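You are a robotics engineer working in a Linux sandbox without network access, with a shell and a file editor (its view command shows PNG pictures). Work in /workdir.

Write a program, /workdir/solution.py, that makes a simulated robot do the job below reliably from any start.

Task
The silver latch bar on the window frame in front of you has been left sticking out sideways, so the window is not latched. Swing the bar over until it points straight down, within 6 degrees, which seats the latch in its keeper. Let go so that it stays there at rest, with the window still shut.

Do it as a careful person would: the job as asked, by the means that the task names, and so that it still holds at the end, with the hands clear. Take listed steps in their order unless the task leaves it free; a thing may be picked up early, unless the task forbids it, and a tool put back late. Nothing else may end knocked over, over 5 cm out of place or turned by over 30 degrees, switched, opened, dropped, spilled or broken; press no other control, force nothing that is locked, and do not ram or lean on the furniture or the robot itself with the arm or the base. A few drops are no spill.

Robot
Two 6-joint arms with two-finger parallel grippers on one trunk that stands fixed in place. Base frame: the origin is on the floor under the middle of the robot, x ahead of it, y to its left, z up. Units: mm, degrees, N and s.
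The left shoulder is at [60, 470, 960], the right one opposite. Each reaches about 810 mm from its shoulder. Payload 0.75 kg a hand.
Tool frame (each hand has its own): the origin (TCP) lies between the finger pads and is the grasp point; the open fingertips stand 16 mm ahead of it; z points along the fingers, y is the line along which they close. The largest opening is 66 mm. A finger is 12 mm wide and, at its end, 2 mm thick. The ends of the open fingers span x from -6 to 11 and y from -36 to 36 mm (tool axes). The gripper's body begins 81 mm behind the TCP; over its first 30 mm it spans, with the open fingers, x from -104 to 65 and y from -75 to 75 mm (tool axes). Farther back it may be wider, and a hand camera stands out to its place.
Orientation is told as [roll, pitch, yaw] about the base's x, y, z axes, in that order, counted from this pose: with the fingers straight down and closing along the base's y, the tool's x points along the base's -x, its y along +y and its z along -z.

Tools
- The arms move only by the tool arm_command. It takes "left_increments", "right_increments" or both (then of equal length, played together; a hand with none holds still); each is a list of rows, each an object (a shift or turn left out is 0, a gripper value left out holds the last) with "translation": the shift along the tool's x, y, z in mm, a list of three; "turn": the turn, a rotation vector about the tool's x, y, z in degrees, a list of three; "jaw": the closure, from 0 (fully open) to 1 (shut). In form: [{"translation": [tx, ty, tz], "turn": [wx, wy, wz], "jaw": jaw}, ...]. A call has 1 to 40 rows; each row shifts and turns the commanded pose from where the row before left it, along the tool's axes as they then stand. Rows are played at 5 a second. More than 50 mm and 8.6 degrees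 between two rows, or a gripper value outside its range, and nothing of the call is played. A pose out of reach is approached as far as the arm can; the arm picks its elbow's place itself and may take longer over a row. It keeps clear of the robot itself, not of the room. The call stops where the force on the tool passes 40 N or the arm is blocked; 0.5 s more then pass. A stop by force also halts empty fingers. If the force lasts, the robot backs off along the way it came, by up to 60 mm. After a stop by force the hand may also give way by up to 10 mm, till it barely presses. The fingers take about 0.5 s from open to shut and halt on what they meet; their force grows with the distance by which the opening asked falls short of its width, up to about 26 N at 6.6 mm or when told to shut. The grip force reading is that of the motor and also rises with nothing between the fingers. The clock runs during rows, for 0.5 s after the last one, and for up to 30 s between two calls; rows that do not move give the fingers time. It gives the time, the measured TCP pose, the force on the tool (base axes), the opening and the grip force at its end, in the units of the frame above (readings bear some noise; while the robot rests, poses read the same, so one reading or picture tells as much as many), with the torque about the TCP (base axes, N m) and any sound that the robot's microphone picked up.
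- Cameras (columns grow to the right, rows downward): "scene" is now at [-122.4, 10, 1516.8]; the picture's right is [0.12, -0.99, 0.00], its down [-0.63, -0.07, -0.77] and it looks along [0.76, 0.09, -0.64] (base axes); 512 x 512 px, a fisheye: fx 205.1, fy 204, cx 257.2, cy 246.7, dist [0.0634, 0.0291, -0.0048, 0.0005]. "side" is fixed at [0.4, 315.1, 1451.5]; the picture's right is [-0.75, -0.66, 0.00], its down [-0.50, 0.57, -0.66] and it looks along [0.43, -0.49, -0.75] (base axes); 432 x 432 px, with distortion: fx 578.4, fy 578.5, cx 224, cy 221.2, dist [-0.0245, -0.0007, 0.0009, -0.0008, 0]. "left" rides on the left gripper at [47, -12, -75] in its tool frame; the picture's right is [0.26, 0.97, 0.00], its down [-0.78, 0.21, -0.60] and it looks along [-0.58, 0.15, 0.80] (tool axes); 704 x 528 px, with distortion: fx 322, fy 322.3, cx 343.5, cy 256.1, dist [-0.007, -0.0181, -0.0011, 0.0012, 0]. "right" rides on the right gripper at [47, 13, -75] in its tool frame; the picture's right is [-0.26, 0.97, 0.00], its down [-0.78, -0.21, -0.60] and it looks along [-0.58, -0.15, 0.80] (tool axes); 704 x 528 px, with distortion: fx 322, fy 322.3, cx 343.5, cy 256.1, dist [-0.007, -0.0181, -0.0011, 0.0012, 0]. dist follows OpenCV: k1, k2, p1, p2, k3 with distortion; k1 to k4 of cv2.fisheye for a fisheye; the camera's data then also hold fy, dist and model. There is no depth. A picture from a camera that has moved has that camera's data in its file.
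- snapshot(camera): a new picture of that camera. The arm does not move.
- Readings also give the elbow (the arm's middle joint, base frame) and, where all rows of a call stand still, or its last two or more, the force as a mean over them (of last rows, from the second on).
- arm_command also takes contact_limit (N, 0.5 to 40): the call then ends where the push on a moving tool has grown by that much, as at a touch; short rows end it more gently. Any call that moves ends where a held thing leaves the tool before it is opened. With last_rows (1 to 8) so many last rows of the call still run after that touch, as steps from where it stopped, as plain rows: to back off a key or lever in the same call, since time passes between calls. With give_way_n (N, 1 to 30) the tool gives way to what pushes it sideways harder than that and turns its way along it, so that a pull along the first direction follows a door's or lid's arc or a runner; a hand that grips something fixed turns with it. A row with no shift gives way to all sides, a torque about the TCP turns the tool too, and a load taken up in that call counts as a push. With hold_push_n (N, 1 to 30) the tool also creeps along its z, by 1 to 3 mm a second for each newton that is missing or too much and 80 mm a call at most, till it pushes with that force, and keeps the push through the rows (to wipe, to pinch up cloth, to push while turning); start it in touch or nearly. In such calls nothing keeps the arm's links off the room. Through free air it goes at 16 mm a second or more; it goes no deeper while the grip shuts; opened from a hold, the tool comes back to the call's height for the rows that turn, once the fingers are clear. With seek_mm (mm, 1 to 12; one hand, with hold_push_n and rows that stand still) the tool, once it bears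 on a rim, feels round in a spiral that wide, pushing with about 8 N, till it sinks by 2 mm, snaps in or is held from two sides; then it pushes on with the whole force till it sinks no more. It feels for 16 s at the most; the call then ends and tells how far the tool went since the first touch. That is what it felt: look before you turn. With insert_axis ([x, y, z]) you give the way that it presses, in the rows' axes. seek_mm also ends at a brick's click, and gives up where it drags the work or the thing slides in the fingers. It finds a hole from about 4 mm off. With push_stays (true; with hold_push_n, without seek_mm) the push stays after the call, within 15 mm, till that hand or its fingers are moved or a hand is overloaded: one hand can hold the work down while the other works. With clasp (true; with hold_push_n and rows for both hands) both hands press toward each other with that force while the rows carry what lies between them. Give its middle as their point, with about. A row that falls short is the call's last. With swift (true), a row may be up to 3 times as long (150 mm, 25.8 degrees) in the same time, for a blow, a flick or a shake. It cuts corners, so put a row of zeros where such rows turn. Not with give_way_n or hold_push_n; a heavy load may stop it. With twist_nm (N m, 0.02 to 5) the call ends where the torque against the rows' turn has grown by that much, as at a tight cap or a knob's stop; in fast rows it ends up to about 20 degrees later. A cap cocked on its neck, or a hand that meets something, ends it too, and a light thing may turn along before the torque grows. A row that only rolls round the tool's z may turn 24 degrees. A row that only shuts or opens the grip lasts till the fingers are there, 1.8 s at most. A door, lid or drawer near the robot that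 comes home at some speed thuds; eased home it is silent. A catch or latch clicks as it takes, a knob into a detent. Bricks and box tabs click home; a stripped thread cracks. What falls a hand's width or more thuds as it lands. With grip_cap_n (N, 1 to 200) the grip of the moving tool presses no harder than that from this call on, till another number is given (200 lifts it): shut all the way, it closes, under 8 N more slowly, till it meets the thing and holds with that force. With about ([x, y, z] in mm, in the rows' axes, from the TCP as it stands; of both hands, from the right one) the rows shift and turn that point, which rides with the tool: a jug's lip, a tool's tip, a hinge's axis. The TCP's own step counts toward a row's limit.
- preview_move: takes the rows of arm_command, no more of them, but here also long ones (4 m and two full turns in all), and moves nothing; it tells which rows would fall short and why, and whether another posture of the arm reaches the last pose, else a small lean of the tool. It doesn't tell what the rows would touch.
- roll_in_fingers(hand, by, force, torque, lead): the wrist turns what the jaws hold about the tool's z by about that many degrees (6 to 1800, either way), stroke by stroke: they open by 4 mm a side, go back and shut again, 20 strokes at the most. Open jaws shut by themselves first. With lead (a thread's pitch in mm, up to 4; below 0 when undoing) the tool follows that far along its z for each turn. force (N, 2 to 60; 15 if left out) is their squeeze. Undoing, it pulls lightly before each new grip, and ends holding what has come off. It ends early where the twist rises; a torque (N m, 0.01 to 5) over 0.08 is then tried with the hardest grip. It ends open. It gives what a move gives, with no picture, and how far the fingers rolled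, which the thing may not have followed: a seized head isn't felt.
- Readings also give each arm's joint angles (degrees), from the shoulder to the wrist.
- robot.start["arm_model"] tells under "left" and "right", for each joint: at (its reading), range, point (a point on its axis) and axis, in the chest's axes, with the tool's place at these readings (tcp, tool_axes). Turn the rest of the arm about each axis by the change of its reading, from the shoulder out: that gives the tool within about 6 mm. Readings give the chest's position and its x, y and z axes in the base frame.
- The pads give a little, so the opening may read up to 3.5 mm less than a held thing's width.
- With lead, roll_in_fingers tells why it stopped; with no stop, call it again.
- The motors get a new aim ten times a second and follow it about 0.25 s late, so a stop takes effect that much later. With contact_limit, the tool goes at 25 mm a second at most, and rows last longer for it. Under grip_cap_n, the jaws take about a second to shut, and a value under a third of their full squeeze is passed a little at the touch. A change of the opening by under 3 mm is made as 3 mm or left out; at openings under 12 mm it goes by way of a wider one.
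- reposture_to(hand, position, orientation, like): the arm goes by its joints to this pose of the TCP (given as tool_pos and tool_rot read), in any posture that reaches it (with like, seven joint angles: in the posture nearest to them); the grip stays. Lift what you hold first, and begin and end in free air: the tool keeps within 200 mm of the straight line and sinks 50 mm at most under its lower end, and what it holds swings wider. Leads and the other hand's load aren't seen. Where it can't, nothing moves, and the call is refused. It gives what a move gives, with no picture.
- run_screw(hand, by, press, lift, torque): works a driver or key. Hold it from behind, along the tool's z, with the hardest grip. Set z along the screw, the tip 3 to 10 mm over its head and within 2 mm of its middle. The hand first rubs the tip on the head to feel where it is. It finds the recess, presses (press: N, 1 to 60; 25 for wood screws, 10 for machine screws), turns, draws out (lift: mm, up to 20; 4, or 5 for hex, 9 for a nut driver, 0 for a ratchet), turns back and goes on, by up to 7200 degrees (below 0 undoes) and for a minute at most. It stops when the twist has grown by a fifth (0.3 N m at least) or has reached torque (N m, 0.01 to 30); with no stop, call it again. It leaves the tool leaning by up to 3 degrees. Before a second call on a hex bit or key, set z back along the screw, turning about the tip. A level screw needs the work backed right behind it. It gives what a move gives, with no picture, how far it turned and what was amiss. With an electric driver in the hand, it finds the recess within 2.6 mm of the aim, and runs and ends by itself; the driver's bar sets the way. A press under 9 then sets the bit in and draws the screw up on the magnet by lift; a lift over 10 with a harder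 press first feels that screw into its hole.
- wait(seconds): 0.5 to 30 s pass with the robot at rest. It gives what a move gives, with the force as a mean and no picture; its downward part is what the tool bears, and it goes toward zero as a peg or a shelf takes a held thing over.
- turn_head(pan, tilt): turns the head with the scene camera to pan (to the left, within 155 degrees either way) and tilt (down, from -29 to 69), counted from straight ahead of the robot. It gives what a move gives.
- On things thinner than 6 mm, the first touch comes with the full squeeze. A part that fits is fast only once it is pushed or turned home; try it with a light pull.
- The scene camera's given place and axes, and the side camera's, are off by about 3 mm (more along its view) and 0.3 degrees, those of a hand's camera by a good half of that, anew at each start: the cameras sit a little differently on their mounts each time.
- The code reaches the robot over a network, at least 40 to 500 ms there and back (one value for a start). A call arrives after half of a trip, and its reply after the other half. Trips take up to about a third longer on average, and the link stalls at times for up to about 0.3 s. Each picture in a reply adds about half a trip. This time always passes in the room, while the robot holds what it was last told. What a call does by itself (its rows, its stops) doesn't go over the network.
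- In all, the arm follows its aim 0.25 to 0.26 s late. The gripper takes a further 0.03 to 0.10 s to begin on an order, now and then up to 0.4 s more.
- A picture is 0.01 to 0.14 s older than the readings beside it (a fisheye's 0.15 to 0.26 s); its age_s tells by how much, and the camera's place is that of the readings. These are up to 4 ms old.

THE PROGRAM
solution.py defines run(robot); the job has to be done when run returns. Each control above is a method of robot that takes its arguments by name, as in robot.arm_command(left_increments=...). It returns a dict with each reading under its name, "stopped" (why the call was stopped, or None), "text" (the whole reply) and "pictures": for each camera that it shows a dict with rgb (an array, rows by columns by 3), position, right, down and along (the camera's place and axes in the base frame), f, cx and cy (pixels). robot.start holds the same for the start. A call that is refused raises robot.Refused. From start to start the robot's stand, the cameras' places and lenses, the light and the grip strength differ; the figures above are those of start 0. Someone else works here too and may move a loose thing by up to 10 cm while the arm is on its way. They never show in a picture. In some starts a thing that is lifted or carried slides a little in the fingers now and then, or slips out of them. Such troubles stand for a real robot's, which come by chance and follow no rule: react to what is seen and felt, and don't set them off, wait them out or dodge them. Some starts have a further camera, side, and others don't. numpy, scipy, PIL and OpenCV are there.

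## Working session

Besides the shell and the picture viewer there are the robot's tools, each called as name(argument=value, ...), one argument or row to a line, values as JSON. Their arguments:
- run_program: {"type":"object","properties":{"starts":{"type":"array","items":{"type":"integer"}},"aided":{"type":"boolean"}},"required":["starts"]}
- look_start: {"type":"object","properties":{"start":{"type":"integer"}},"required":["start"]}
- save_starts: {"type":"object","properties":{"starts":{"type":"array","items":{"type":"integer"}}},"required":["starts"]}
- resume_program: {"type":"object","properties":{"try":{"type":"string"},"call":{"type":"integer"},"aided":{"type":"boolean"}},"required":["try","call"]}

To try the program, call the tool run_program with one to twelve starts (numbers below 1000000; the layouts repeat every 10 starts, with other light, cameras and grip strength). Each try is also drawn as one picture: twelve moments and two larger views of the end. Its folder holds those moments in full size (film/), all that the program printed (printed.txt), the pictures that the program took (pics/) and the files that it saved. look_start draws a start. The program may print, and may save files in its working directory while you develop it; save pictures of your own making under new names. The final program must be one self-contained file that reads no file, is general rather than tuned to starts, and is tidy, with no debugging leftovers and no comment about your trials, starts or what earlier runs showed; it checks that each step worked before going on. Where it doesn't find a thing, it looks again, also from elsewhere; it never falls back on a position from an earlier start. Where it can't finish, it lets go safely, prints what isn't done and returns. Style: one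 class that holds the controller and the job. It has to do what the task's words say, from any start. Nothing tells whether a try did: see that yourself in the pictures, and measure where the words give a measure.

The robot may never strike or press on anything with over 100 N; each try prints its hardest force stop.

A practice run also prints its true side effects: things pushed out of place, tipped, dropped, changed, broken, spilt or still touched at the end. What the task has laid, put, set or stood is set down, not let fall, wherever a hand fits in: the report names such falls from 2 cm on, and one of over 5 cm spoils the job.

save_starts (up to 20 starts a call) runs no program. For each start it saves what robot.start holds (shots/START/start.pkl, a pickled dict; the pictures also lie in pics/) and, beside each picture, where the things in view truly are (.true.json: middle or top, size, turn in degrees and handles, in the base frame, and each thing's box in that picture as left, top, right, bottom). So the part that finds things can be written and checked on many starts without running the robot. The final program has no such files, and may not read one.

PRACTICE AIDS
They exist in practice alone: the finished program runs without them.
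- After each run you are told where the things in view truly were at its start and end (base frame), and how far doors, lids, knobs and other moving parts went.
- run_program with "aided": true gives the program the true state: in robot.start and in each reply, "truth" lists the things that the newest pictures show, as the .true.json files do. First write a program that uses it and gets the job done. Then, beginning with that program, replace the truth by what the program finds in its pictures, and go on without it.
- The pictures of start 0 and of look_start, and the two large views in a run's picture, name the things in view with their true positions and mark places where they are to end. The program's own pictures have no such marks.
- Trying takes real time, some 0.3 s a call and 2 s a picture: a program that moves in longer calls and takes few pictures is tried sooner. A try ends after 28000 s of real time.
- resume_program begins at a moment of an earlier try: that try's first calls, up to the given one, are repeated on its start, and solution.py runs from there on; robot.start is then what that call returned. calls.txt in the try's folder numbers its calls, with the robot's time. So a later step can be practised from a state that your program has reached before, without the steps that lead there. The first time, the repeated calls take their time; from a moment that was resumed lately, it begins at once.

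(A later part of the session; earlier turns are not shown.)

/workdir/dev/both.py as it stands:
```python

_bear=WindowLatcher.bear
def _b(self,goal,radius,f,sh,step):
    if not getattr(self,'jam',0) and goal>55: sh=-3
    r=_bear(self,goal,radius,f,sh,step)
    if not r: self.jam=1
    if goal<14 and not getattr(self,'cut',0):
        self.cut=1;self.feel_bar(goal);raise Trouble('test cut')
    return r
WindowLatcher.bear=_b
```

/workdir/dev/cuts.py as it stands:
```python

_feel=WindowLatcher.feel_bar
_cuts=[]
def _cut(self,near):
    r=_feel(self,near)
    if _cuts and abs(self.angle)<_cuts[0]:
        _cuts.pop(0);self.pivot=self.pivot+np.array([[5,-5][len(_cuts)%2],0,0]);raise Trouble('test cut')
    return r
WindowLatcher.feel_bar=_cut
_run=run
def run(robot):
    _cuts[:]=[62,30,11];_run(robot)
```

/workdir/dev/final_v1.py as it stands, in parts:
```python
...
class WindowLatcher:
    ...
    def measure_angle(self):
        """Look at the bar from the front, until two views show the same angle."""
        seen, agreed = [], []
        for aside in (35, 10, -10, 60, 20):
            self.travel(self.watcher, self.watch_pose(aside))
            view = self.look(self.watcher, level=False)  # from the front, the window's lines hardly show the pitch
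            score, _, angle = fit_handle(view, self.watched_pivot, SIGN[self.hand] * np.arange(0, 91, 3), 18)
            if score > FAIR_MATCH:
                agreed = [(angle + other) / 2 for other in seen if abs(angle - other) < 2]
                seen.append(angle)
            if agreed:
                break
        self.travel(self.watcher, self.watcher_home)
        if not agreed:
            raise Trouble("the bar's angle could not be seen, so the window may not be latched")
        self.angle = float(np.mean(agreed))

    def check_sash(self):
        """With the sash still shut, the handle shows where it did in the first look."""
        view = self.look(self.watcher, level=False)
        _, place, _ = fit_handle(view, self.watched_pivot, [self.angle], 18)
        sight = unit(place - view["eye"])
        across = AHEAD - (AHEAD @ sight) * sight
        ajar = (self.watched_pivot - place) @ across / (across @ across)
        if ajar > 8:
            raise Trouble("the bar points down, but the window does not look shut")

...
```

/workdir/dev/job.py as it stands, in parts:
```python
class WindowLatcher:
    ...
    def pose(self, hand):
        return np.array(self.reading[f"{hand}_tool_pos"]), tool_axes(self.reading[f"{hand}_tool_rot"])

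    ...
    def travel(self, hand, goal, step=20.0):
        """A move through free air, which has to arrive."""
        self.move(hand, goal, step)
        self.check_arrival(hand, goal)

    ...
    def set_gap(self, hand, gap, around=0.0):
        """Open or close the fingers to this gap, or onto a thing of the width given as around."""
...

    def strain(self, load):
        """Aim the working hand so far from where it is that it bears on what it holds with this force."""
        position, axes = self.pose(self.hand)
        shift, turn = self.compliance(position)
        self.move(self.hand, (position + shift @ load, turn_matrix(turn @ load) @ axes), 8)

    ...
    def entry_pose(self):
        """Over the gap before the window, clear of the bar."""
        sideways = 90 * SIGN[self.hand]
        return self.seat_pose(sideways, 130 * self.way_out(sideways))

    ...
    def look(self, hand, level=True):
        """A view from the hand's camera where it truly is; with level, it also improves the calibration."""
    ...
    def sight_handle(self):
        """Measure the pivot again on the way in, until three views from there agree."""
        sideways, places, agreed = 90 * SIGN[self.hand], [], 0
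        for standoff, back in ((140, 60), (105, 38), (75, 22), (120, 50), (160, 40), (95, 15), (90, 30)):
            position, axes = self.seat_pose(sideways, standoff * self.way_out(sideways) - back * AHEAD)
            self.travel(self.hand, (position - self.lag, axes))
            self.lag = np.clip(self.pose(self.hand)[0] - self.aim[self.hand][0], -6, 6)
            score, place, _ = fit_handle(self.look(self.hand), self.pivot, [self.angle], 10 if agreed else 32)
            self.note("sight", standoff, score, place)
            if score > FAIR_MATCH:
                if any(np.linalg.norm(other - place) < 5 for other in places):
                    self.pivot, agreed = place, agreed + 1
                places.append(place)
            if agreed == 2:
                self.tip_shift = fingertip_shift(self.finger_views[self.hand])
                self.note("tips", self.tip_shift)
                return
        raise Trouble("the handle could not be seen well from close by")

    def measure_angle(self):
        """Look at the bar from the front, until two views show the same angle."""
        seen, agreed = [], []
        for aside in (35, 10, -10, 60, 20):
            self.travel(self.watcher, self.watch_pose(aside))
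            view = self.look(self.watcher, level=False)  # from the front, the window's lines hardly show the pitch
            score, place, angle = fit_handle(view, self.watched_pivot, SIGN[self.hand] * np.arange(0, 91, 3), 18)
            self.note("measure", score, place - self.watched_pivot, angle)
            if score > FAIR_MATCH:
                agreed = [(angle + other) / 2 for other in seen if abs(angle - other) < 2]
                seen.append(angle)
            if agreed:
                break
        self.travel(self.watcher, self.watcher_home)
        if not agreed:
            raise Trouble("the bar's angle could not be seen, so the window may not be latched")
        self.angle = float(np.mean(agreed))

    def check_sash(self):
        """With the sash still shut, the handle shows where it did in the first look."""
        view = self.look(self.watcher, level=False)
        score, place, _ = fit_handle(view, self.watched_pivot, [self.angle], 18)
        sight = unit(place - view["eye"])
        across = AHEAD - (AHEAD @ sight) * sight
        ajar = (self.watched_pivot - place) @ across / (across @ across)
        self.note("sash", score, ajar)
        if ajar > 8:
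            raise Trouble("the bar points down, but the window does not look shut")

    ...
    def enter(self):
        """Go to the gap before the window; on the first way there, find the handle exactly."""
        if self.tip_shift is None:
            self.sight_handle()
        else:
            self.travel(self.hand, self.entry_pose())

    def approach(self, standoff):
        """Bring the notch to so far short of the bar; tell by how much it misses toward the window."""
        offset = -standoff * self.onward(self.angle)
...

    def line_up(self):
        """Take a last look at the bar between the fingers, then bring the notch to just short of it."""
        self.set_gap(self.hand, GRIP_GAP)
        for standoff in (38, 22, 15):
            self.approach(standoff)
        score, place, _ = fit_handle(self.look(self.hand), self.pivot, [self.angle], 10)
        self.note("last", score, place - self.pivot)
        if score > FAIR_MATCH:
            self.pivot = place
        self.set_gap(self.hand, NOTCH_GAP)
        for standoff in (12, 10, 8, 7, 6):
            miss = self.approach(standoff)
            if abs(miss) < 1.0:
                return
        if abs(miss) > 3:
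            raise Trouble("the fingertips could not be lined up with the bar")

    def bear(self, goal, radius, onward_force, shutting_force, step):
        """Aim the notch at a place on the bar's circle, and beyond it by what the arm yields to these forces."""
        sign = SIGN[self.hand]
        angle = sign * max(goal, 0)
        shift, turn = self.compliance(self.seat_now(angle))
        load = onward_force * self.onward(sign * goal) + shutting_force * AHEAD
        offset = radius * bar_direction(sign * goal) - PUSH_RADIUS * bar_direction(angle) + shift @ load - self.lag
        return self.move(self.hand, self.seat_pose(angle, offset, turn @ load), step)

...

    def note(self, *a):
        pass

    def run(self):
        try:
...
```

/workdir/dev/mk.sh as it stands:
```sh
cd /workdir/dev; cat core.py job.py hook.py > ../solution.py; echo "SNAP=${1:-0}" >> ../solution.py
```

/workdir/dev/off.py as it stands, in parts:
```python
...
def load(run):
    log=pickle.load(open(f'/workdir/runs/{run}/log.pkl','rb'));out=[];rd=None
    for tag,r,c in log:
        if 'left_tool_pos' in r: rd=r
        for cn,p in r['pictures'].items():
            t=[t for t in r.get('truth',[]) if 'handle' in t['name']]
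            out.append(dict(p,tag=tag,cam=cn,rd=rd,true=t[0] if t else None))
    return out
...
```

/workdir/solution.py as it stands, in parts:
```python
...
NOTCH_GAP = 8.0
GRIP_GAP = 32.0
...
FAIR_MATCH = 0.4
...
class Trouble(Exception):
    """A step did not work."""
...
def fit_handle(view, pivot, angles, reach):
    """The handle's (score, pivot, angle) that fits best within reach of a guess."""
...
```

```bash
cd /workdir && python3 - <<'E'
import pickle,glob,re,numpy as np
for d in ['023_start455026','031_start455026','032_start455026']:
    log=pickle.load(open('runs/'+d+'/log.pkl','rb'));L=open('runs/'+d+'/notes.txt').read().split('\n')
    print(d);k=0
    for l in L:
        t=l.split()
        if len(t)>2 and t[1] in('near','push','last','tips','sight'):
            if t[1]=='push':
                k+=1
                if k>3: break
            r=log[int(t[0])-1][1]
            print('  ',l.split('|')[0],r.get('left_tool_pos'),r.get('left_joint angles',[])[4:])
print()
for d in sorted(glob.glob('runs/031_*')+glob.glob('runs/019_*')):
    L=open(d+'/notes.txt').read().split('\n')
    print(d[5:],[float(re.search(r'\[\s*(\S+)',l)[1]) for l in L if ' near ' in l],[l.split('last')[1] for l in L if ' last ' in l],[l.split()[5] for l in L if ' push ' in l][:3])
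E
```

```text
023_start455026
   7 sight 140 0.76 [410.9 -85.3 766.8] None []
   9 sight 105 0.83 [410.7 -86.9 766.2] None []
   11 sight 75 0.78 [409.7 -86.3 766.2] None []
   11 tips [-2.5 -1.7  2. ] None []
   13 near 38 [-1.3  0.7  0.4]  [358.9, 34.4, 826.5] [-80.1, -14.7, 31.9]
   14 near 22 [ 1.5 -1.  -1.8]  [361.3, 32.3, 808.5] [-72.9, -14.7, 24.3]
   15 near 13 [ 2.4 -1.5  2.5]  [361.9, 31.8, 803.7] [-68.4, -15.2, 19.6]
   16 near 11 [ 3.3 -2.1  2.2]  [362.6, 31.2, 801.3] [-65.2, -15.4, 16.4]
   17 near 9 [-0.   0.4 -0.7]  [359.1, 33.6, 796.5] [-61.2, -15.9, 12.4]
   18 push 87.0 90.2 104.7 -2.7 409.7  [356.1, 30.5, 788.3] [-53.6, -17.5, 5.9]
   19 push 81.2 84.6 103.7 -1.8 408.9  [356.3, 29.9, 777.7] [-49.1, -19.2, 3.7]
   20 push 75.6 78.1 103.7 -1.4 408.4  [356.1, 28.9, 765.6] [-45.3, -20.9, 1.8]
031_start455026
   7 sight 140 0.77 [411.  -85.5 766.7] None []
   9 sight 105 0.79 [410.4 -86.6 766.4] None []
   11 sight 75 0.76 [409.7 -86.4 766.3] None []
   11 tips [-2.5 -1.7  2. ] None []
   13 near 38 [-0.9 -0.1 -0.2]  [359.4, 33.5, 826.0] [-80.9, -14.4, 32.7]
   14 near 22 [ 0.5  0.6 -0.7]  [360.5, 33.7, 809.7] [-73.4, -14.4, 24.8]
   15 near 15 [1.4 0.1 0.4]  [361.2, 33.2, 803.8] [-70.0, -14.6, 21.4]
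   16 last 0.68 [-0.8 -0.9 -0.1] None []
   18 near 12 [ 1.  -1.2  0.1]  [359.8, 30.9, 800.4] [-66.4, -14.7, 18.3]
   19 push 87.0 91.7 102.6 0.9 408.9  [359.2, 27.4, 790.9] [-56.6, -16.7, 9.2]
   20 push 82.7 86.0 100.8 1.5 409.2  [360.2, 25.9, 780.6] [-53.3, -17.3, 7.8]
   21 push 77.0 78.5 100.6 1.2 409.6  [360.4, 24.8, 767.2] [-49.2, -19.0, 5.5]
032_start455026
   7 sight 140 0.78 [411.1 -85.7 766.6] None []
   9 sight 105 0.81 [410.5 -86.4 766.1] None []
   11 sight 75 0.78 [409.7 -86.3 766.2] None []
   11 tips [-2.5 -1.7  2. ] None []
   13 near 38 [-1.3  0.8 -0.1]  [358.9, 34.4, 826.0] [-79.8, -14.6, 31.6]
   14 near 22 [ 0.4  0.8 -1. ]  [360.3, 34.1, 809.3] [-72.7, -14.8, 24.0]
   15 near 15 [1.7 0.3 0.8]  [361.3, 33.5, 804.0] [-69.3, -14.9, 20.7]
   16 last 0.68 [-1.1 -0.5 -0. ] None []
   18 near 12 [ 0.4 -1.9  0.5]  [358.9, 30.7, 800.8] [-66.9, -14.8, 18.7]
   19 push 87.0 91.6 102.7 0.72 408.6  [358.7, 28.0, 790.7] [-57.5, -16.7, 10.1]
   20 push 82.6 85.1 100.8 0.29 408.8  [358.6, 26.4, 779.0] [-53.1, -17.9, 7.5]
   21 push 76.1 77.9 100.6 -0.0 408.9  [358.4, 25.2, 766.0] [-48.2, -19.5, 5.0]

019_start20 [-0.5, 0.3, -1.9, -0.7] [] ['1.8', '1.7', '1.1']
019_start21 [-1.3, 0.4, 2.7, 3.3, -0.7] [] ['0.18', '0.89', '0.98']
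019_start22 [0.6, 2.1, 0.3] [] ['-0.04', '0.19', '0.33']
019_start23 [-1.5, 1.2, 2.0, 3.1, 0.4] [] ['-0.49', '1.3', '0.79']
019_start24 [0.1, 0.0, 1.2, 1.9, 1.3, 0.5] [] ['-0.08', '-0.03', '-0.19']
019_start25 [-0.7, -0.0, -0.1] [] ['1.8', '1.7', '1.7']
019_start26 [-1.7, 0.3, 1.2, 1.9, 2.2, 2.2, -0.8] [] ['-2.0', '-1.2', '-1.3']
019_start27 [-0.1, -0.9, -1.3, -0.7] [] ['0.34', '0.23', '0.41']
019_start28 [1.5, 1.1, -0.2] [] ['-0.1', '0.03', '0.05']
019_start29 [0.1, -0.0, 0.6] [] ['0.29', '0.59', '0.53']
019_start31 [-3.0, 1.1, 4.2, 1.3, -0.8] [] ['-1.4', '0.44', '0.14']
019_start32 [-0.2, 2.2, 2.2, 1.4, -0.4] [] ['-1.4', '-0.95', '-0.86']
031_start12 [0.6, 1.6, 1.4, 1.6, 1.5, -0.5] [' 0.7 [-1.  -0.3 -0.2]'] ['-1.2', '-1.1', '-0.82']
031_start20 [0.9, 0.6, 0.5, -1.1, -1.1, -1.0, 0.2] [' 0.74 [ 1.   0.1 -0.1]'] ['0.82', '0.97', '0.8']
031_start21 [-0.3, 1.0, 1.9, 1.2, 0.8] [' 0.61 [0.2 0.5 0.5]'] ['0.87', '0.92', '0.88']
031_start25 [0.0, 1.5, 2.0, -0.8] [' 0.72 [2.  0.3 0.2]'] ['-0.04', '0.57', '0.91']
031_start26 [-1.8, 0.6, 2.9, 3.7, 0.3] [' 0.6 [-1.6 -0.1 -0.5]'] ['-1.0', '-0.16', '-0.22']
031_start455026 [-0.9, 0.5, 1.4, 1.0] [' 0.68 [-0.8 -0.9 -0.1]'] ['0.9', '1.5', '1.2']
031_start5 [-0.3, 1.2, 0.5, -1.1, -0.9] [' 0.75 [ 1.9 -2.  -1. ]'] ['-0.44', '0.34', '0.7']
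031_start6 [-2.7, 0.4, 1.6, 1.7, -0.4] [' 0.66 [-0.4 -3.  -1.1]'] ['-1.2', '-0.75', '-0.68']
```

```bash
cd /workdir/dev && python3 - <<'E'
s=open('job.py').read()
i=s.index('    def line_up(self):');j=s.index('    def bear(')
s=s[:i]+'''    def line_up(self):
        """Close in on the bar, watching it between the fingers, then bring the notch to just short of it."""
        self.set_gap(self.hand, GRIP_GAP)
        for standoff in (38, 26, 16):
            self.approach(standoff)
            score, place, _ = fit_handle(self.look(self.hand), self.pivot, [self.angle], 10)
            self.note("last", score, place - self.pivot)
            if score > FAIR_MATCH:
                self.pivot = place
        self.set_gap(self.hand, NOTCH_GAP)
        self.approach(12)
        for standoff in (8, 6.5, 5.5, 5, 4.5):
            miss = self.approach(standoff)
            if abs(miss) < 1.0:
                return
        if abs(miss) > 3:
            raise Trouble("the fingertips could not be lined up with the bar")

'''+s[j:]
open('job.py','w').write(s)
E
cat > s2.py <<'E'
import glob,re,sys,numpy as np
for d in sorted(glob.glob('/workdir/runs/%s_start*'%sys.argv[1])):
    L=open(d+'/notes.txt').read().split('\n')
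    blocks=[]
    for l in L:
        if ' near 38' in l: blocks.append([[],[],[]])
        if not blocks: continue
        if ' last ' in l: blocks[-1][0].append(l.split()[2]+':'+re.search(r'\[\s*(\S+)',l)[1])
        elif ' push ' in l: blocks[-1][2].append(l)
        elif ' near ' in l: blocks[-1][1].append(re.search(r'\[\s*(\S+)',l)[1])
    for V,N,P in blocks:
        if not P: print(d[14:],V,N);continue
        Q=[p.split() for p in P]
        T=[re.search(r'T (\[.*?\])',p)[1] for p in P]
        print(d[23:],'@'+Q[0][2],'see',*V,'| miss',*N,'| aside',*[q[5] for q in Q[:3]],'| r',Q[0][4],Q[-1][4],'gap',Q[min(3,len(Q)-1)][Q[min(3,len(Q)-1)].index('gap')+1],'end',Q[-1][3],T[-1][2:].split(',')[0])
E
./mk.sh 0; cat cuts.py >> ../solution.py
```

```text
(no output)
```

run_program(
  starts=[455026,25,21,8,20],
  aided=true,
)

```text
start 455026: the program ran to its end; ended at 189 s after 115 calls; force stops 1, the hardest at 40 N; side effects: none; picture: runs/033_start455026/film.png
truly, at the start (base frame, mm): left window handle middle [379.0, -33.0, 768.0], turned to 90.0 degrees (shut 0.0, open 90.0); left window sash middle [455.0, 370.0, 1165.0], turned to -0.0 degrees (shut 0.0, open 80.0)
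truly, at the end (base frame, mm): left window handle middle [379.0, -75.0, 727.0], turned to 0.0 degrees (shut 0.0, open 90.0); left window sash middle [455.0, 370.0, 1165.0], turned to 0.0 degrees (shut 0.0, open 80.0)
truly, parts that move: left window handle turns from 0 (shut) to 90 (open) degrees: 90 at the start, -0 to 90 on the way, 0 at the end; left window sash turns from 0 (shut) to 80 (open) degrees: -0 at the start, -0 to -0 on the way, 0 at the end
Backing off: test cut
Backing off: test cut
Backing off: test cut
  !! 104 ['stopped in row 2 (left hand): the force on the tool passed its limit at 40 N (the readings are from after the stop); the commanded pose is now the m
Latched: the bar stands 0.8 degrees from straight down.

start 25: the program ran to its end; ended at 169 s after 118 calls; force stops 1, the hardest at 40 N; side effects: none; picture: runs/033_start25/film.png
truly, at the start (base frame, mm): left window handle middle [329.0, -33.0, 768.0], turned to 90.0 degrees (shut 0.0, open 90.0); left window sash middle [405.0, 370.0, 1165.0], turned to 0.0 degrees (shut 0.0, open 80.0)
truly, at the end (base frame, mm): left window handle middle [329.0, -75.0, 727.0], turned to -0.0 degrees (shut 0.0, open 90.0); left window sash middle [405.0, 370.0, 1165.0], turned to 0.0 degrees (shut 0.0, open 80.0)
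truly, parts that move: left window handle turns from 0 (shut) to 90 (open) degrees: 90 at the start, -0 to 90 on the way, -0 at the end; left window sash turns from 0 (shut) to 80 (open) degrees: 0 at the start, 0 to 0 on the way, 0 at the end
Backing off: test cut
Backing off: test cut
Backing off: test cut
  !! 106 ['stopped in row 2 (left hand): the force on the tool passed its limit at 40 N (the readings are from after the stop); the commanded pose is now the m
  !! 107 ['stopped in row 1 (left hand): the held thing left the tool; the commanded pose is now the measured one']
Latched: the bar stands 0.6 degrees from straight down.

start 21: the program ran to its end; ended at 203 s after 123 calls; force stops 1, the hardest at 40 N; side effects: none; picture: runs/033_start21/film.png
truly, at the start (base frame, mm): left window handle middle [329.0, 17.0, 768.0], turned to 90.0 degrees (shut 0.0, open 90.0); left window sash middle [405.0, 420.0, 1165.0], turned to 0.0 degrees (shut 0.0, open 80.0)
truly, at the end (base frame, mm): left window handle middle [329.0, -25.0, 727.0], turned to -0.0 degrees (shut 0.0, open 90.0); left window sash middle [405.0, 420.0, 1165.0], turned to 0.0 degrees (shut 0.0, open 80.0)
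truly, parts that move: left window handle turns from 0 (shut) to 90 (open) degrees: 90 at the start, -0 to 90 on the way, -0 at the end; left window sash turns from 0 (shut) to 80 (open) degrees: 0 at the start, 0 to 0 on the way, 0 at the end
Backing off: test cut
Backing off: test cut
Backing off: test cut
  !! 112 ['stopped in row 2 (left hand): the force on the tool passed its limit at 40 N (the readings are from after the stop); the commanded pose is now the m
Latched: the bar stands 0.7 degrees from straight down.

start 8: the program ran to its end; ended at 160 s after 117 calls; force stops 1, the hardest at 40 N; side effects: none; picture: runs/033_start8/film.png
truly, at the start (base frame, mm): left window handle middle [329.0, -33.0, 768.0], turned to 90.0 degrees (shut 0.0, open 90.0); left window sash middle [405.0, 370.0, 1165.0], turned to 0.0 degrees (shut 0.0, open 80.0)
truly, at the end (base frame, mm): left window handle middle [329.0, -75.0, 727.0], turned to -0.0 degrees (shut 0.0, open 90.0); left window sash middle [405.0, 370.0, 1165.0], turned to 0.0 degrees (shut 0.0, open 80.0)
truly, parts that move: left window handle turns from 0 (shut) to 90 (open) degrees: 90 at the start, 0 to 90 on the way, -0 at the end; left window sash turns from 0 (shut) to 80 (open) degrees: 0 at the start, 0 to 0 on the way, 0 at the end
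Backing off: test cut
Backing off: test cut
Backing off: test cut
  !! 106 ['stopped in row 2 (left hand): the force on the tool passed its limit at 40 N (the readings are from after the stop); the commanded pose is now the m
Latched: the bar stands 0.4 degrees from straight down.

start 20: the program ran to its end; ended at 190 s after 117 calls; force stops 1, the hardest at 40 N; side effects: none; picture: runs/033_start20/film.png
truly, at the start (base frame, mm): left window handle middle [379.0, -33.0, 768.0], turned to 90.0 degrees (shut 0.0, open 90.0); left window sash middle [455.0, 370.0, 1165.0], turned to 0.0 degrees (shut 0.0, open 80.0)
truly, at the end (base frame, mm): left window handle middle [379.0, -75.0, 727.0], turned to -0.0 degrees (shut 0.0, open 90.0); left window sash middle [455.0, 370.0, 1165.0], turned to 0.0 degrees (shut 0.0, open 80.0)
truly, parts that move: left window handle turns from 0 (shut) to 90 (open) degrees: 90 at the start, 0 to 90 on the way, -0 at the end; left window sash turns from 0 (shut) to 80 (open) degrees: 0 at the start, 0 to 0 on the way, 0 at the end
Backing off: test cut
Backing off: test cut
Backing off: test cut
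  !! 106 ['stopped in row 2 (left hand): the force on the tool passed its limit at 40 N (the readings are from after the stop); the commanded pose is now the m
Latched: the bar stands 0.1 degrees from straight down.
```

```bash
cd /workdir && python3 dev/s2.py 033
```

```text
20 @87.0 see 0.61:1. 0.63:-0. 0.7:-0.2 | miss 2.9 0.6 -0.5 -0.1 0.4 | aside 0.85 1.3 0.78 | r 106.2 104.9 gap 9.0 end 55.3 55.1
20 @52.2 see 0.62:-6.9 0.56:0.2 0.68:-0. | miss -6.1 3.5 1.2 -0.9 1. | aside 1.6 1.0 0.82 | r 107.1 106.9 gap 8.1 end 29.1 28.1
20 @25.0 see 0.6:3.6 0.54:0.4 0.59:0.5 | miss -5.6 4.3 1.8 -0.8 0.9 | aside 0.67 0.43 0.38 | r 108.3 107.7 gap 8.8 end 9.1 7.1
20 @4.9 see 0.5:-5.2 0.49:-0.7 0.48:0.4 | miss -7.6 5.9 0.5 0.4 -0.1 | aside 0.82 0.54 0.63 | r 109.9 111.1 gap 9.0 end 1.2 -0.0
21 @87.0 see 0.62:0. 0.58:0.2 0.63:0.3 | miss -1.1 1.1 2.4 3. -1.1 -1.7 -1.7 -2. -1.4 | aside 0.7 0.85 0.78 | r 107.0 103.5 gap 9.9 end 60.0 59.8
21 @56.0 see 0.47:-5.8 0.64:0.6 0.63:-0.2 | miss 11.1 -6.4 -4.8 0.2 1.2 1.4 0.9 | aside 0.45 0.44 0.29 | r 108.6 107.5 gap 8.8 end 24.6 23.6
21 @21.3 see 0.46:3.8 0.51:0.7 0.44:-0.6 | miss 8.1 -9.2 -1.1 2.2 -0.4 | aside 0.82 0.86 0.59 | r 109.8 109.8 gap 8.8 end 7.6 7.2
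21 @2.9 see 0.44:-4.5 0.58:0.3 0.55:0. | miss 7.7 -7.7 -2.1 0.4 -1. 0.1 | aside -0.57 -0.17 -0.19 | r 110.3 110.8 gap 8.8 end 0.81 -0.0
25 @87.0 see 0.6:1.3 0.56:0.3 0.61:0.5 | miss 0.7 1. 1.2 -1.3 -0.7 | aside 0.03 0.8 0.77 | r 104.2 101.9 gap 9.6 end 56.1 53.8
25 @51.7 see 0.51:-5.5 0.59:-1.4 0.62:0. | miss 2.8 -2.6 -1. -1.1 -0.2 | aside 2.7 2.3 1.5 | r 109.1 108.3 gap 7.6 end 27.8 25.3
25 @22.7 see 0.52:3.2 0.56:0.2 0.45:0.5 | miss 0.5 2.6 -0.2 -0.5 0.7 | aside 0.43 0.31 -0.37 | r 108.8 109.0 gap 8.8 end 8.4 5.8
25 @1.6 see 0.53:-4.3 0.5:-0.3 0.55:0.8 | miss -4.5 3.4 0.4 -1.3 0.9 | aside -1.0 -0.75 -0.67 | r 110.9 111.3 gap 9.8 end 1.4 -0.0
455026 @87.0 see 0.66:-0.6 0.66:-0.2 0.64:-0.3 | miss -1.6 1.6 2.6 2.4 0.1 | aside -1.6 -1.2 -1.1 | r 104.4 102.3 gap 9.3 end 54.3 53.5
455026 @51.5 see 0.59:-4.5 0.67:0.4 0.68:-0.2 | miss -4.3 -1.2 0.6 0.1 -0.1 | aside 0.42 -0.01 -0.31 | r 108.5 108.1 gap 8.3 end 27.9 26.5
455026 @24.4 see 0.61:5.2 0.55:0.2 0.59:0.3 | miss 1.7 -1.7 0.4 -0.1 -0.5 | aside 1.2 0.72 0.31 | r 107.9 106.9 gap 8.3 end 8.4 5.7
455026 @3.4 see 0.58:-5.8 0.43:3.2 0.57:-3. | miss 2.1 -1.8 0. -0.7 -1.1 -4.7 0.7 | aside 1.3 0.47 0.47 | r 112.7 113.3 gap 8.3 end 2.8 -0.0
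8 @87.0 see 0.58:0.9 0.6:-0.1 0.65:0.4 | miss 0.8 0.2 0.4 -1.7 -1. 0.6 | aside -0.27 -0.13 -0.09 | r 104.6 101.0 gap 9.5 end 55.2 54.6
8 @50.7 see 0.58:-5.6 0.66:0.3 0.64:0.3 | miss 2.3 -1.5 0.2 0.4 -0. | aside 0.74 0.6 0.29 | r 107.5 106.7 gap 7.8 end 26.4 24.6
8 @22.0 see 0.51:3.8 0.43:-0. 0.44:0. | miss 1.4 -1. -1.1 0.9 -0.1 | aside 0.27 0.34 0.49 | r 108.5 108.6 gap 8.2 end 11.0 10.5
8 @6.5 see 0.46:-4.7 0.55:0.6 0.5:0.4 | miss 1. -1.7 1.1 -0.3 0.1 | aside -1.4 -0.56 -0.17 | r 113.1 113.8 gap 8.5 end 1.2 -0.0
```

```bash
cd /workdir/dev && cp final_v1.py ../solution.py && python3 - <<'E'
s=open('job.py').read()
def rep(a,b):
    global s
    assert s.count(a)==1,(a,s.count(a))
    s=s.replace(a,b)
rep('''            self.lag = np.clip(self.pose(self.hand)[0] - self.aim[self.hand][0], -6, 6)
''','''            self.measure_lag()
''')
rep('''            self.travel(self.hand, self.entry_pose())

    def approach''','''            self.travel(self.hand, self.entry_pose())
            self.measure_lag()

    def approach''')
rep('''    def strain(self, load):''','''    def measure_lag(self):
        self.lag = np.clip(self.pose(self.hand)[0] - self.aim[self.hand][0], -6, 6)

    def strain(self, load):''')
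open('job.py','w').write(s)
E
cat > final.sh <<'E'
cd /workdir/dev; python3 - <<'P'
s=open('core.py').read()+open('job.py').read()
s=s.replace('    def note(self, *a):\n        pass\n\n','')
s=''.join(l for l in s.splitlines(True) if 'self.note(' not in l)
for a,b in (("score, place, angle = fit_handle(view, self.watched_pivot","score, _, angle = fit_handle(view, self.watched_pivot"),
            ("score, place, _ = fit_handle(view, self.watched_pivot","_, place, _ = fit_handle(view, self.watched_pivot")):
    assert s.count(a)==1
    s=s.replace(a,b)
open('../solution.py','w').write(s)
P
E
./final.sh; cd /workdir; diff dev/final_v1.py solution.py; dev/mk.sh 0; cat dev/both.py >> solution.py
```

```text
413a414,416
>     def measure_lag(self):
>         self.lag = np.clip(self.pose(self.hand)[0] - self.aim[self.hand][0], -6, 6)
> 
555c558
<             self.lag = np.clip(self.pose(self.hand)[0] - self.aim[self.hand][0], -6, 6)
---
>             self.measure_lag()
600a604,613
>             self.measure_lag()
> 
>     def approach(self, standoff):
>         """Bring the notch to so far short of the bar; tell by how much it misses toward the window."""
>         offset = -standoff * self.onward(self.angle)
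>         position, axes = self.seat_pose(self.angle, offset)
>         self.travel(self.hand, (position - self.lag, axes), 20 if standoff > 30 else 8)
>         miss = self.seat_now(self.angle) - self.push_point(self.angle) - offset
>         self.lag = np.clip(self.lag + miss, -20, 20)
>         return miss[0]
603c616,622
<         """Bring the notch between the fingertips to just short of the bar."""
---
>         """Close in on the bar, watching it between the fingers, then bring the notch to just short of it."""
>         self.set_gap(self.hand, GRIP_GAP)
>         for standoff in (38, 26, 16):
>             self.approach(standoff)
>             score, place, _ = fit_handle(self.look(self.hand), self.pivot, [self.angle], 10)
>             if score > FAIR_MATCH:
>                 self.pivot = place
605,611c624,627
<         back = -self.onward(self.angle)
<         for standoff in (38, 22, 13, 11, 9, 7, 6):
<             position, axes = self.seat_pose(self.angle, back * standoff)
<             self.travel(self.hand, (position - self.lag, axes), 20 if standoff > 30 else 8)
<             miss = self.seat_now(self.angle) - self.push_point(self.angle) - back * standoff
<             self.lag = np.clip(self.lag + miss, -20, 20)
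<             if standoff < 20 and abs(miss[0]) < 1.0:
---
>         self.approach(12)
>         for standoff in (8, 6.5, 5.5, 5, 4.5):
>             miss = self.approach(standoff)
>             if abs(miss) < 1.0:
613c629
<         if abs(miss[0]) > 3:
---
>         if abs(miss) > 3:
```

run_program(
  starts=[3,5,21,26],
  aided=true,
)

```text
start 3: the program ran to its end; ended at 126 s after 72 calls; force stops 1, the hardest at 40 N; side effects: none; picture: runs/034_start3/film.png
truly, at the start (base frame, mm): left window handle middle [379.0, -33.0, 768.0], turned to 90.0 degrees (shut 0.0, open 90.0); left window sash middle [455.0, 370.0, 1165.0], turned to 0.0 degrees (shut 0.0, open 80.0)
truly, at the end (base frame, mm): left window handle middle [379.0, -75.0, 727.0], turned to -0.0 degrees (shut 0.0, open 90.0); left window sash middle [455.0, 370.0, 1165.0], turned to 0.0 degrees (shut 0.0, open 80.0)
truly, parts that move: left window handle turns from 0 (shut) to 90 (open) degrees: 90 at the start, -0 to 90 on the way, -0 at the end; left window sash turns from 0 (shut) to 80 (open) degrees: 0 at the start, 0 to 0 on the way, 0 at the end
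Backing off: test cut
  !! 61 ['stopped in row 2 (left hand): the force on the tool passed its limit at 40 N (the readings are from after the stop); the commanded pose is now the m
Latched: the bar stands 0.5 degrees from straight down.

start 5: the program ran to its end; ended at 196 s after 109 calls; force stops 2, the hardest at 40 N; side effects: none; picture: runs/034_start5/film.png
truly, at the start (base frame, mm): left window handle middle [329.0, -33.0, 768.0], turned to 90.0 degrees (shut 0.0, open 90.0); left window sash middle [405.0, 370.0, 1165.0], turned to 0.0 degrees (shut 0.0, open 80.0)
truly, at the end (base frame, mm): left window handle middle [329.0, -75.0, 727.0], turned to -0.0 degrees (shut 0.0, open 90.0); left window sash middle [405.0, 370.0, 1165.0], turned to 0.0 degrees (shut 0.0, open 80.0)
truly, parts that move: left window handle turns from 0 (shut) to 90 (open) degrees: 90 at the start, 0 to 90 on the way, -0 at the end; left window sash turns from 0 (shut) to 80 (open) degrees: 0 at the start, 0 to 0 on the way, 0 at the end
  !! 26 ['stopped in row 3 (left hand): the force on the tool passed its limit at 40 N (the readings are from after the stop); the commanded pose is now the m
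The bar is held up short of its stop; easing it back.
Backing off: test cut
  !! 98 ['stopped in row 2 (left hand): the force on the tool passed its limit at 40 N (the readings are from after the stop); the commanded pose is now the m
Latched: the bar stands 0.6 degrees from straight down.

start 21: the program ran to its end; ended at 165 s after 100 calls; force stops 1, the hardest at 40 N; side effects: none; picture: runs/034_start21/film.png
truly, at the start (base frame, mm): left window handle middle [329.0, 17.0, 768.0], turned to 90.0 degrees (shut 0.0, open 90.0); left window sash middle [405.0, 420.0, 1165.0], turned to 0.0 degrees (shut 0.0, open 80.0)
truly, at the end (base frame, mm): left window handle middle [329.0, -25.0, 727.0], turned to -0.0 degrees (shut 0.0, open 90.0); left window sash middle [405.0, 420.0, 1165.0], turned to 0.0 degrees (shut 0.0, open 80.0)
truly, parts that move: left window handle turns from 0 (shut) to 90 (open) degrees: 90 at the start, -0 to 90 on the way, -0 at the end; left window sash turns from 0 (shut) to 80 (open) degrees: 0 at the start, 0 to 0.1 on the way, 0 at the end
Backing off: the bar slipped out of the fingertips
Backing off: test cut
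  !! 89 ['stopped in row 2 (left hand): the force on the tool passed its limit at 40 N (the readings are from after the stop); the commanded pose is now the m
Latched: the bar stands 0.1 degrees from straight down.

start 26: the program ran to its end; ended at 103 s after 75 calls; force stops 1, the hardest at 40 N; side effects: none; picture: runs/034_start26/film.png
truly, at the start (base frame, mm): left window handle middle [379.0, -33.0, 768.0], turned to 90.0 degrees (shut 0.0, open 90.0); left window sash middle [455.0, 370.0, 1165.0], turned to 0.0 degrees (shut 0.0, open 80.0)
truly, at the end (base frame, mm): left window handle middle [379.0, -75.0, 727.0], turned to -0.0 degrees (shut 0.0, open 90.0); left window sash middle [455.0, 370.0, 1165.0], turned to 0.0 degrees (shut 0.0, open 80.0)
truly, parts that move: left window handle turns from 0 (shut) to 90 (open) degrees: 90 at the start, -0 to 90 on the way, -0 at the end; left window sash turns from 0 (shut) to 80 (open) degrees: 0 at the start, 0 to 0 on the way, 0 at the end
Backing off: test cut
  !! 63 ['stopped in row 2 (left hand): the force on the tool passed its limit at 40 N (the readings are from after the stop); the commanded pose is now the m
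  !! 65 ['stopped in row 2 (left hand): the held thing left the tool; the commanded pose is now the measured one']
Latched: the bar stands 0.5 degrees from straight down.
```

```bash
cd /workdir && dev/final.sh; ls runs | tail -4; python3 dev/s2.py $(ls runs | tail -1 | cut -c1-3)
```

```text
034_start21
034_start26
034_start3
034_start5
21 @87.0 see 0.6:0.2 0.53:0.4 0.67:-0.2 | miss -0.9 0.2 -0.2 2.6 3.1 0.1 | aside -2.3 -4.2 -4.5 | r 103.7 116.0 gap 8.2 end 63.3 74.8
21 @73.2 see 0.43:-2.1 0.63:0.2 0.59:-0.4 | miss 10.7 -2.4 -5. -2.5 0. | aside -0.6 -0.52 -0.26 | r 107.7 108.2 gap 7.1 end 10.5 11.2
21 @7.9 see 0.47:2.4 0.55:0.6 0.52:0.1 | miss 10.1 -7.5 -0.9 0.3 -0.4 | aside -0.14 0.1 -0.08 | r 111.3 112.5 gap 9.2 end 0.96 -0.0
26 @87.0 see 0.65:-0.7 0.64:0.1 0.61:-0.2 | miss -2.2 0.6 1.7 2.4 2.5 -0.9 | aside -3.1 -3.0 -3.4 | r 104.7 100.5 gap 9.6 end 11.6 9.7
26 @7.2 see 0.4:4.1 0.52:1. 0.54:0.1 | miss 3. -1.9 -1.6 1.6 1.5 -0.4 | aside -0.99 -0.41 -0.27 | r 111.9 112.6 gap 10.0 end 1.1 -0.0
3 @87.0 see 0.63:0.1 0.65:-0.5 0.61:0.9 | miss 2.3 1.1 3.7 -1.7 -2.4 -1.5 -0.5 | aside -1.7 -0.92 -0.49 | r 103.3 94.0 gap 9.2 end 11.7 7.8
3 @5.5 see 0.55:0.6 0.54:0.4 0.46:-0. | miss 2.5 -1.8 0.3 0.4 0.1 | aside -0.49 -0.48 -0.15 | r 111.8 114.1 gap 9.2 end 1.5 -0.0
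5 @87.0 see 0.69:0.3 0.66:0.6 0.75:0.3 | miss 0. 0.8 -0.2 -0.3 0. | aside -0.45 -0.37 -0.71 | r 103.9 99.7 gap 9.0 end 70.2 68.1
5 @67.3 see 0.51:-1.6 0.66:-0.6 0.7:-0.8 | miss 4.6 0.7 -0.8 -0.7 0.9 | aside 0.56 1.2 1.2 | r 106.1 104.4 gap 9.6 end 12.2 11.6
5 @6.9 see 0.54:0.3 0.53:0.7 0.58:0.4 | miss 5. 2.1 0.1 0.5 -0.6 | aside -0.89 -0.73 -0.46 | r 110.3 112.1 gap 9.2 end 0.91 -0.0
```

```bash
cd /workdir && dev/final.sh && cp solution.py dev/final_v2.py && awk 'length>120{print FNR": "length}' solution.py; grep -c "" solution.py; grep -n "open(\|truth\|note\|pickle\|imwrite\|test" solution.py; python3 -c "import ast;ast.parse(open('solution.py').read());print('ok')"; tail -5 solution.py
```

```text
729
ok
            print("Not done:", trouble)


def run(robot):
    WindowLatcher(robot).run()
```

run_program(
  starts=[45,46,47,48,49,50,51,52,53,54,55,56],
)

```text
start 45: the program ran to its end; ended at 67 s after 48 calls; force stops 1, the hardest at 40 N; side effects: none; picture: runs/035_start45/film.png
truly, at the start (base frame, mm): left window handle middle [329.0, -33.0, 768.0], turned to 90.0 degrees (shut 0.0, open 90.0); left window sash middle [405.0, 370.0, 1165.0], turned to 0.0 degrees (shut 0.0, open 80.0)
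truly, at the end (base frame, mm): left window handle middle [329.0, -75.0, 727.0], turned to -0.0 degrees (shut 0.0, open 90.0); left window sash middle [405.0, 370.0, 1165.0], turned to 0.0 degrees (shut 0.0, open 80.0)
truly, parts that move: left window handle turns from 0 (shut) to 90 (open) degrees: 90 at the start, -0 to 90 on the way, -0 at the end; left window sash turns from 0 (shut) to 80 (open) degrees: 0 at the start, 0 to 0 on the way, 0 at the end
Latched: the bar stands 0.6 degrees from straight down.

start 46: the program ran to its end; ended at 69 s after 50 calls; force stops 1, the hardest at 40 N; side effects: none; picture: runs/035_start46/film.png
truly, at the start (base frame, mm): left window handle middle [379.0, -33.0, 768.0], turned to 90.0 degrees (shut 0.0, open 90.0); left window sash middle [455.0, 370.0, 1165.0], turned to 0.0 degrees (shut 0.0, open 80.0)
truly, at the end (base frame, mm): left window handle middle [379.0, -75.0, 727.0], turned to -0.0 degrees (shut 0.0, open 90.0); left window sash middle [455.0, 370.0, 1165.0], turned to 0.0 degrees (shut 0.0, open 80.0)
truly, parts that move: left window handle turns from 0 (shut) to 90 (open) degrees: 90 at the start, -0 to 90 on the way, -0 at the end; left window sash turns from 0 (shut) to 80 (open) degrees: 0 at the start, 0 to 0 on the way, 0 at the end
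Latched: the bar stands 0.5 degrees from straight down.

start 47: the program ran to its end; ended at 72 s after 46 calls; force stops 2, the hardest at 40 N; side effects: none; picture: runs/035_start47/film.png
truly, at the start (base frame, mm): left window handle middle [329.0, 17.0, 768.0], turned to 90.0 degrees (shut 0.0, open 90.0); left window sash middle [405.0, 420.0, 1165.0], turned to 0.0 degrees (shut 0.0, open 80.0)
truly, at the end (base frame, mm): left window handle middle [329.0, -25.0, 727.0], turned to -0.0 degrees (shut 0.0, open 90.0); left window sash middle [405.0, 420.0, 1165.0], turned to 0.0 degrees (shut 0.0, open 80.0)
truly, parts that move: left window handle turns from 0 (shut) to 90 (open) degrees: 90 at the start, -0 to 90 on the way, -0 at the end; left window sash turns from 0 (shut) to 80 (open) degrees: 0 at the start, 0 to 0 on the way, 0 at the end
Latched: the bar stands 0.1 degrees from straight down.

start 48: the program ran to its end; ended at 87 s after 48 calls; force stops 1, the hardest at 40 N; side effects: none; picture: runs/035_start48/film.png
truly, at the start (base frame, mm): left window handle middle [329.0, -33.0, 768.0], turned to 90.0 degrees (shut 0.0, open 90.0); left window sash middle [405.0, 370.0, 1165.0], turned to 0.0 degrees (shut 0.0, open 80.0)
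truly, at the end (base frame, mm): left window handle middle [329.0, -75.0, 727.0], turned to -0.0 degrees (shut 0.0, open 90.0); left window sash middle [405.0, 370.0, 1165.0], turned to 0.0 degrees (shut 0.0, open 80.0)
truly, parts that move: left window handle turns from 0 (shut) to 90 (open) degrees: 90 at the start, -0 to 90 on the way, -0 at the end; left window sash turns from 0 (shut) to 80 (open) degrees: 0 at the start, 0 to 0 on the way, 0 at the end
Latched: the bar stands 0.8 degrees from straight down.

start 49: the program ran to its end; ended at 76 s after 48 calls; force stops 1, the hardest at 40 N; side effects: none; picture: runs/035_start49/film.png
truly, at the start (base frame, mm): left window handle middle [379.0, -33.0, 768.0], turned to 90.0 degrees (shut 0.0, open 90.0); left window sash middle [455.0, 370.0, 1165.0], turned to 0.0 degrees (shut 0.0, open 80.0)
truly, at the end (base frame, mm): left window handle middle [379.0, -75.0, 727.0], turned to -0.0 degrees (shut 0.0, open 90.0); left window sash middle [455.0, 370.0, 1165.0], turned to 0.0 degrees (shut 0.0, open 80.0)
truly, parts that move: left window handle turns from 0 (shut) to 90 (open) degrees: 90 at the start, -0 to 90 on the way, -0 at the end; left window sash turns from 0 (shut) to 80 (open) degrees: 0 at the start, 0 to 0 on the way, 0 at the end
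Latched: the bar stands 0.2 degrees from straight down.

start 50: the program ran to its end; ended at 71 s after 46 calls; force stops 1, the hardest at 40 N; side effects: none; picture: runs/035_start50/film.png
truly, at the start (base frame, mm): left window handle middle [379.0, -33.0, 768.0], turned to 90.0 degrees (shut 0.0, open 90.0); left window sash middle [455.0, 370.0, 1165.0], turned to 0.0 degrees (shut 0.0, open 80.0)
truly, at the end (base frame, mm): left window handle middle [379.0, -75.0, 727.0], turned to -0.0 degrees (shut 0.0, open 90.0); left window sash middle [455.0, 370.0, 1165.0], turned to 0.0 degrees (shut 0.0, open 80.0)
truly, parts that move: left window handle turns from 0 (shut) to 90 (open) degrees: 90 at the start, -0 to 90 on the way, -0 at the end; left window sash turns from 0 (shut) to 80 (open) degrees: 0 at the start, 0 to 0 on the way, 0 at the end
Latched: the bar stands 0.5 degrees from straight down.

start 51: the program ran to its end; ended at 75 s after 48 calls; force stops 1, the hardest at 40 N; side effects: none; picture: runs/035_start51/film.png
truly, at the start (base frame, mm): left window handle middle [329.0, 17.0, 768.0], turned to 90.0 degrees (shut 0.0, open 90.0); left window sash middle [405.0, 420.0, 1165.0], turned to 0.0 degrees (shut 0.0, open 80.0)
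truly, at the end (base frame, mm): left window handle middle [329.0, -25.0, 727.0], turned to -0.0 degrees (shut 0.0, open 90.0); left window sash middle [405.0, 420.0, 1165.0], turned to 0.0 degrees (shut 0.0, open 80.0)
truly, parts that move: left window handle turns from 0 (shut) to 90 (open) degrees: 90 at the start, -0 to 90 on the way, -0 at the end; left window sash turns from 0 (shut) to 80 (open) degrees: 0 at the start, 0 to 0 on the way, 0 at the end
Latched: the bar stands 0.5 degrees from straight down.

start 52: the program ran to its end; ended at 70 s after 50 calls; force stops 1, the hardest at 40 N; side effects: none; picture: runs/035_start52/film.png
truly, at the start (base frame, mm): left window handle middle [329.0, -33.0, 768.0], turned to 90.0 degrees (shut 0.0, open 90.0); left window sash middle [405.0, 370.0, 1165.0], turned to 0.0 degrees (shut 0.0, open 80.0)
truly, at the end (base frame, mm): left window handle middle [329.0, -75.0, 727.0], turned to 0.0 degrees (shut 0.0, open 90.0); left window sash middle [405.0, 370.0, 1165.0], turned to 0.0 degrees (shut 0.0, open 80.0)
truly, parts that move: left window handle turns from 0 (shut) to 90 (open) degrees: 90 at the start, -0 to 90 on the way, 0 at the end; left window sash turns from 0 (shut) to 80 (open) degrees: 0 at the start, 0 to 0 on the way, 0 at the end
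Latched: the bar stands 0.0 degrees from straight down.

start 53: the program ran to its end; ended at 79 s after 49 calls; force stops 1, the hardest at 40 N; side effects: none; picture: runs/035_start53/film.png
truly, at the start (base frame, mm): left window handle middle [379.0, -33.0, 768.0], turned to 90.0 degrees (shut 0.0, open 90.0); left window sash middle [455.0, 370.0, 1165.0], turned to 0.0 degrees (shut 0.0, open 80.0)
truly, at the end (base frame, mm): left window handle middle [379.0, -75.0, 727.0], turned to -0.0 degrees (shut 0.0, open 90.0); left window sash middle [455.0, 370.0, 1165.0], turned to -0.0 degrees (shut 0.0, open 80.0)
truly, parts that move: left window handle turns from 0 (shut) to 90 (open) degrees: 90 at the start, -0 to 90 on the way, -0 at the end; left window sash turns from 0 (shut) to 80 (open) degrees: 0 at the start, 0 to 0 on the way, -0 at the end
Latched: the bar stands 0.5 degrees from straight down.

start 54: the program ran to its end; ended at 74 s after 49 calls; force stops 1, the hardest at 40 N; side effects: none; picture: runs/035_start54/film.png
truly, at the start (base frame, mm): left window handle middle [329.0, 17.0, 768.0], turned to 90.0 degrees (shut 0.0, open 90.0); left window sash middle [405.0, 420.0, 1165.0], turned to 0.0 degrees (shut 0.0, open 80.0)
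truly, at the end (base frame, mm): left window handle middle [329.0, -25.0, 727.0], turned to -0.0 degrees (shut 0.0, open 90.0); left window sash middle [405.0, 420.0, 1165.0], turned to 0.0 degrees (shut 0.0, open 80.0)
truly, parts that move: left window handle turns from 0 (shut) to 90 (open) degrees: 90 at the start, -0 to 90 on the way, -0 at the end; left window sash turns from 0 (shut) to 80 (open) degrees: 0 at the start, 0 to 0 on the way, 0 at the end
Latched: the bar stands 0.2 degrees from straight down.

start 55: the program ran to its end; ended at 72 s after 48 calls; force stops 1, the hardest at 40 N; side effects: none; picture: runs/035_start55/film.png
truly, at the start (base frame, mm): left window handle middle [329.0, -33.0, 768.0], turned to 90.0 degrees (shut 0.0, open 90.0); left window sash middle [405.0, 370.0, 1165.0], turned to 0.0 degrees (shut 0.0, open 80.0)
truly, at the end (base frame, mm): left window handle middle [329.0, -75.0, 727.0], turned to 0.0 degrees (shut 0.0, open 90.0); left window sash middle [405.0, 370.0, 1165.0], turned to 0.0 degrees (shut 0.0, open 80.0)
truly, parts that move: left window handle turns from 0 (shut) to 90 (open) degrees: 90 at the start, 0 to 90 on the way, 0 at the end; left window sash turns from 0 (shut) to 80 (open) degrees: 0 at the start, 0 to 0 on the way, 0 at the end
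Latched: the bar stands 0.0 degrees from straight down.

start 56: the program ran to its end; ended at 66 s after 47 calls; force stops 1, the hardest at 40 N; side effects: none; picture: runs/035_start56/film.png
truly, at the start (base frame, mm): left window handle middle [379.0, -33.0, 768.0], turned to 90.0 degrees (shut 0.0, open 90.0); left window sash middle [455.0, 370.0, 1165.0], turned to 0.0 degrees (shut 0.0, open 80.0)
truly, at the end (base frame, mm): left window handle middle [379.0, -75.0, 727.0], turned to 0.0 degrees (shut 0.0, open 90.0); left window sash middle [455.0, 370.0, 1165.0], turned to 0.0 degrees (shut 0.0, open 80.0)
truly, parts that move: left window handle turns from 0 (shut) to 90 (open) degrees: 90 at the start, -0 to 90 on the way, 0 at the end; left window sash turns from 0 (shut) to 80 (open) degrees: 0 at the start, 0 to 0 on the way, 0 at the end
Latched: the bar stands 0.5 degrees from straight down.
```

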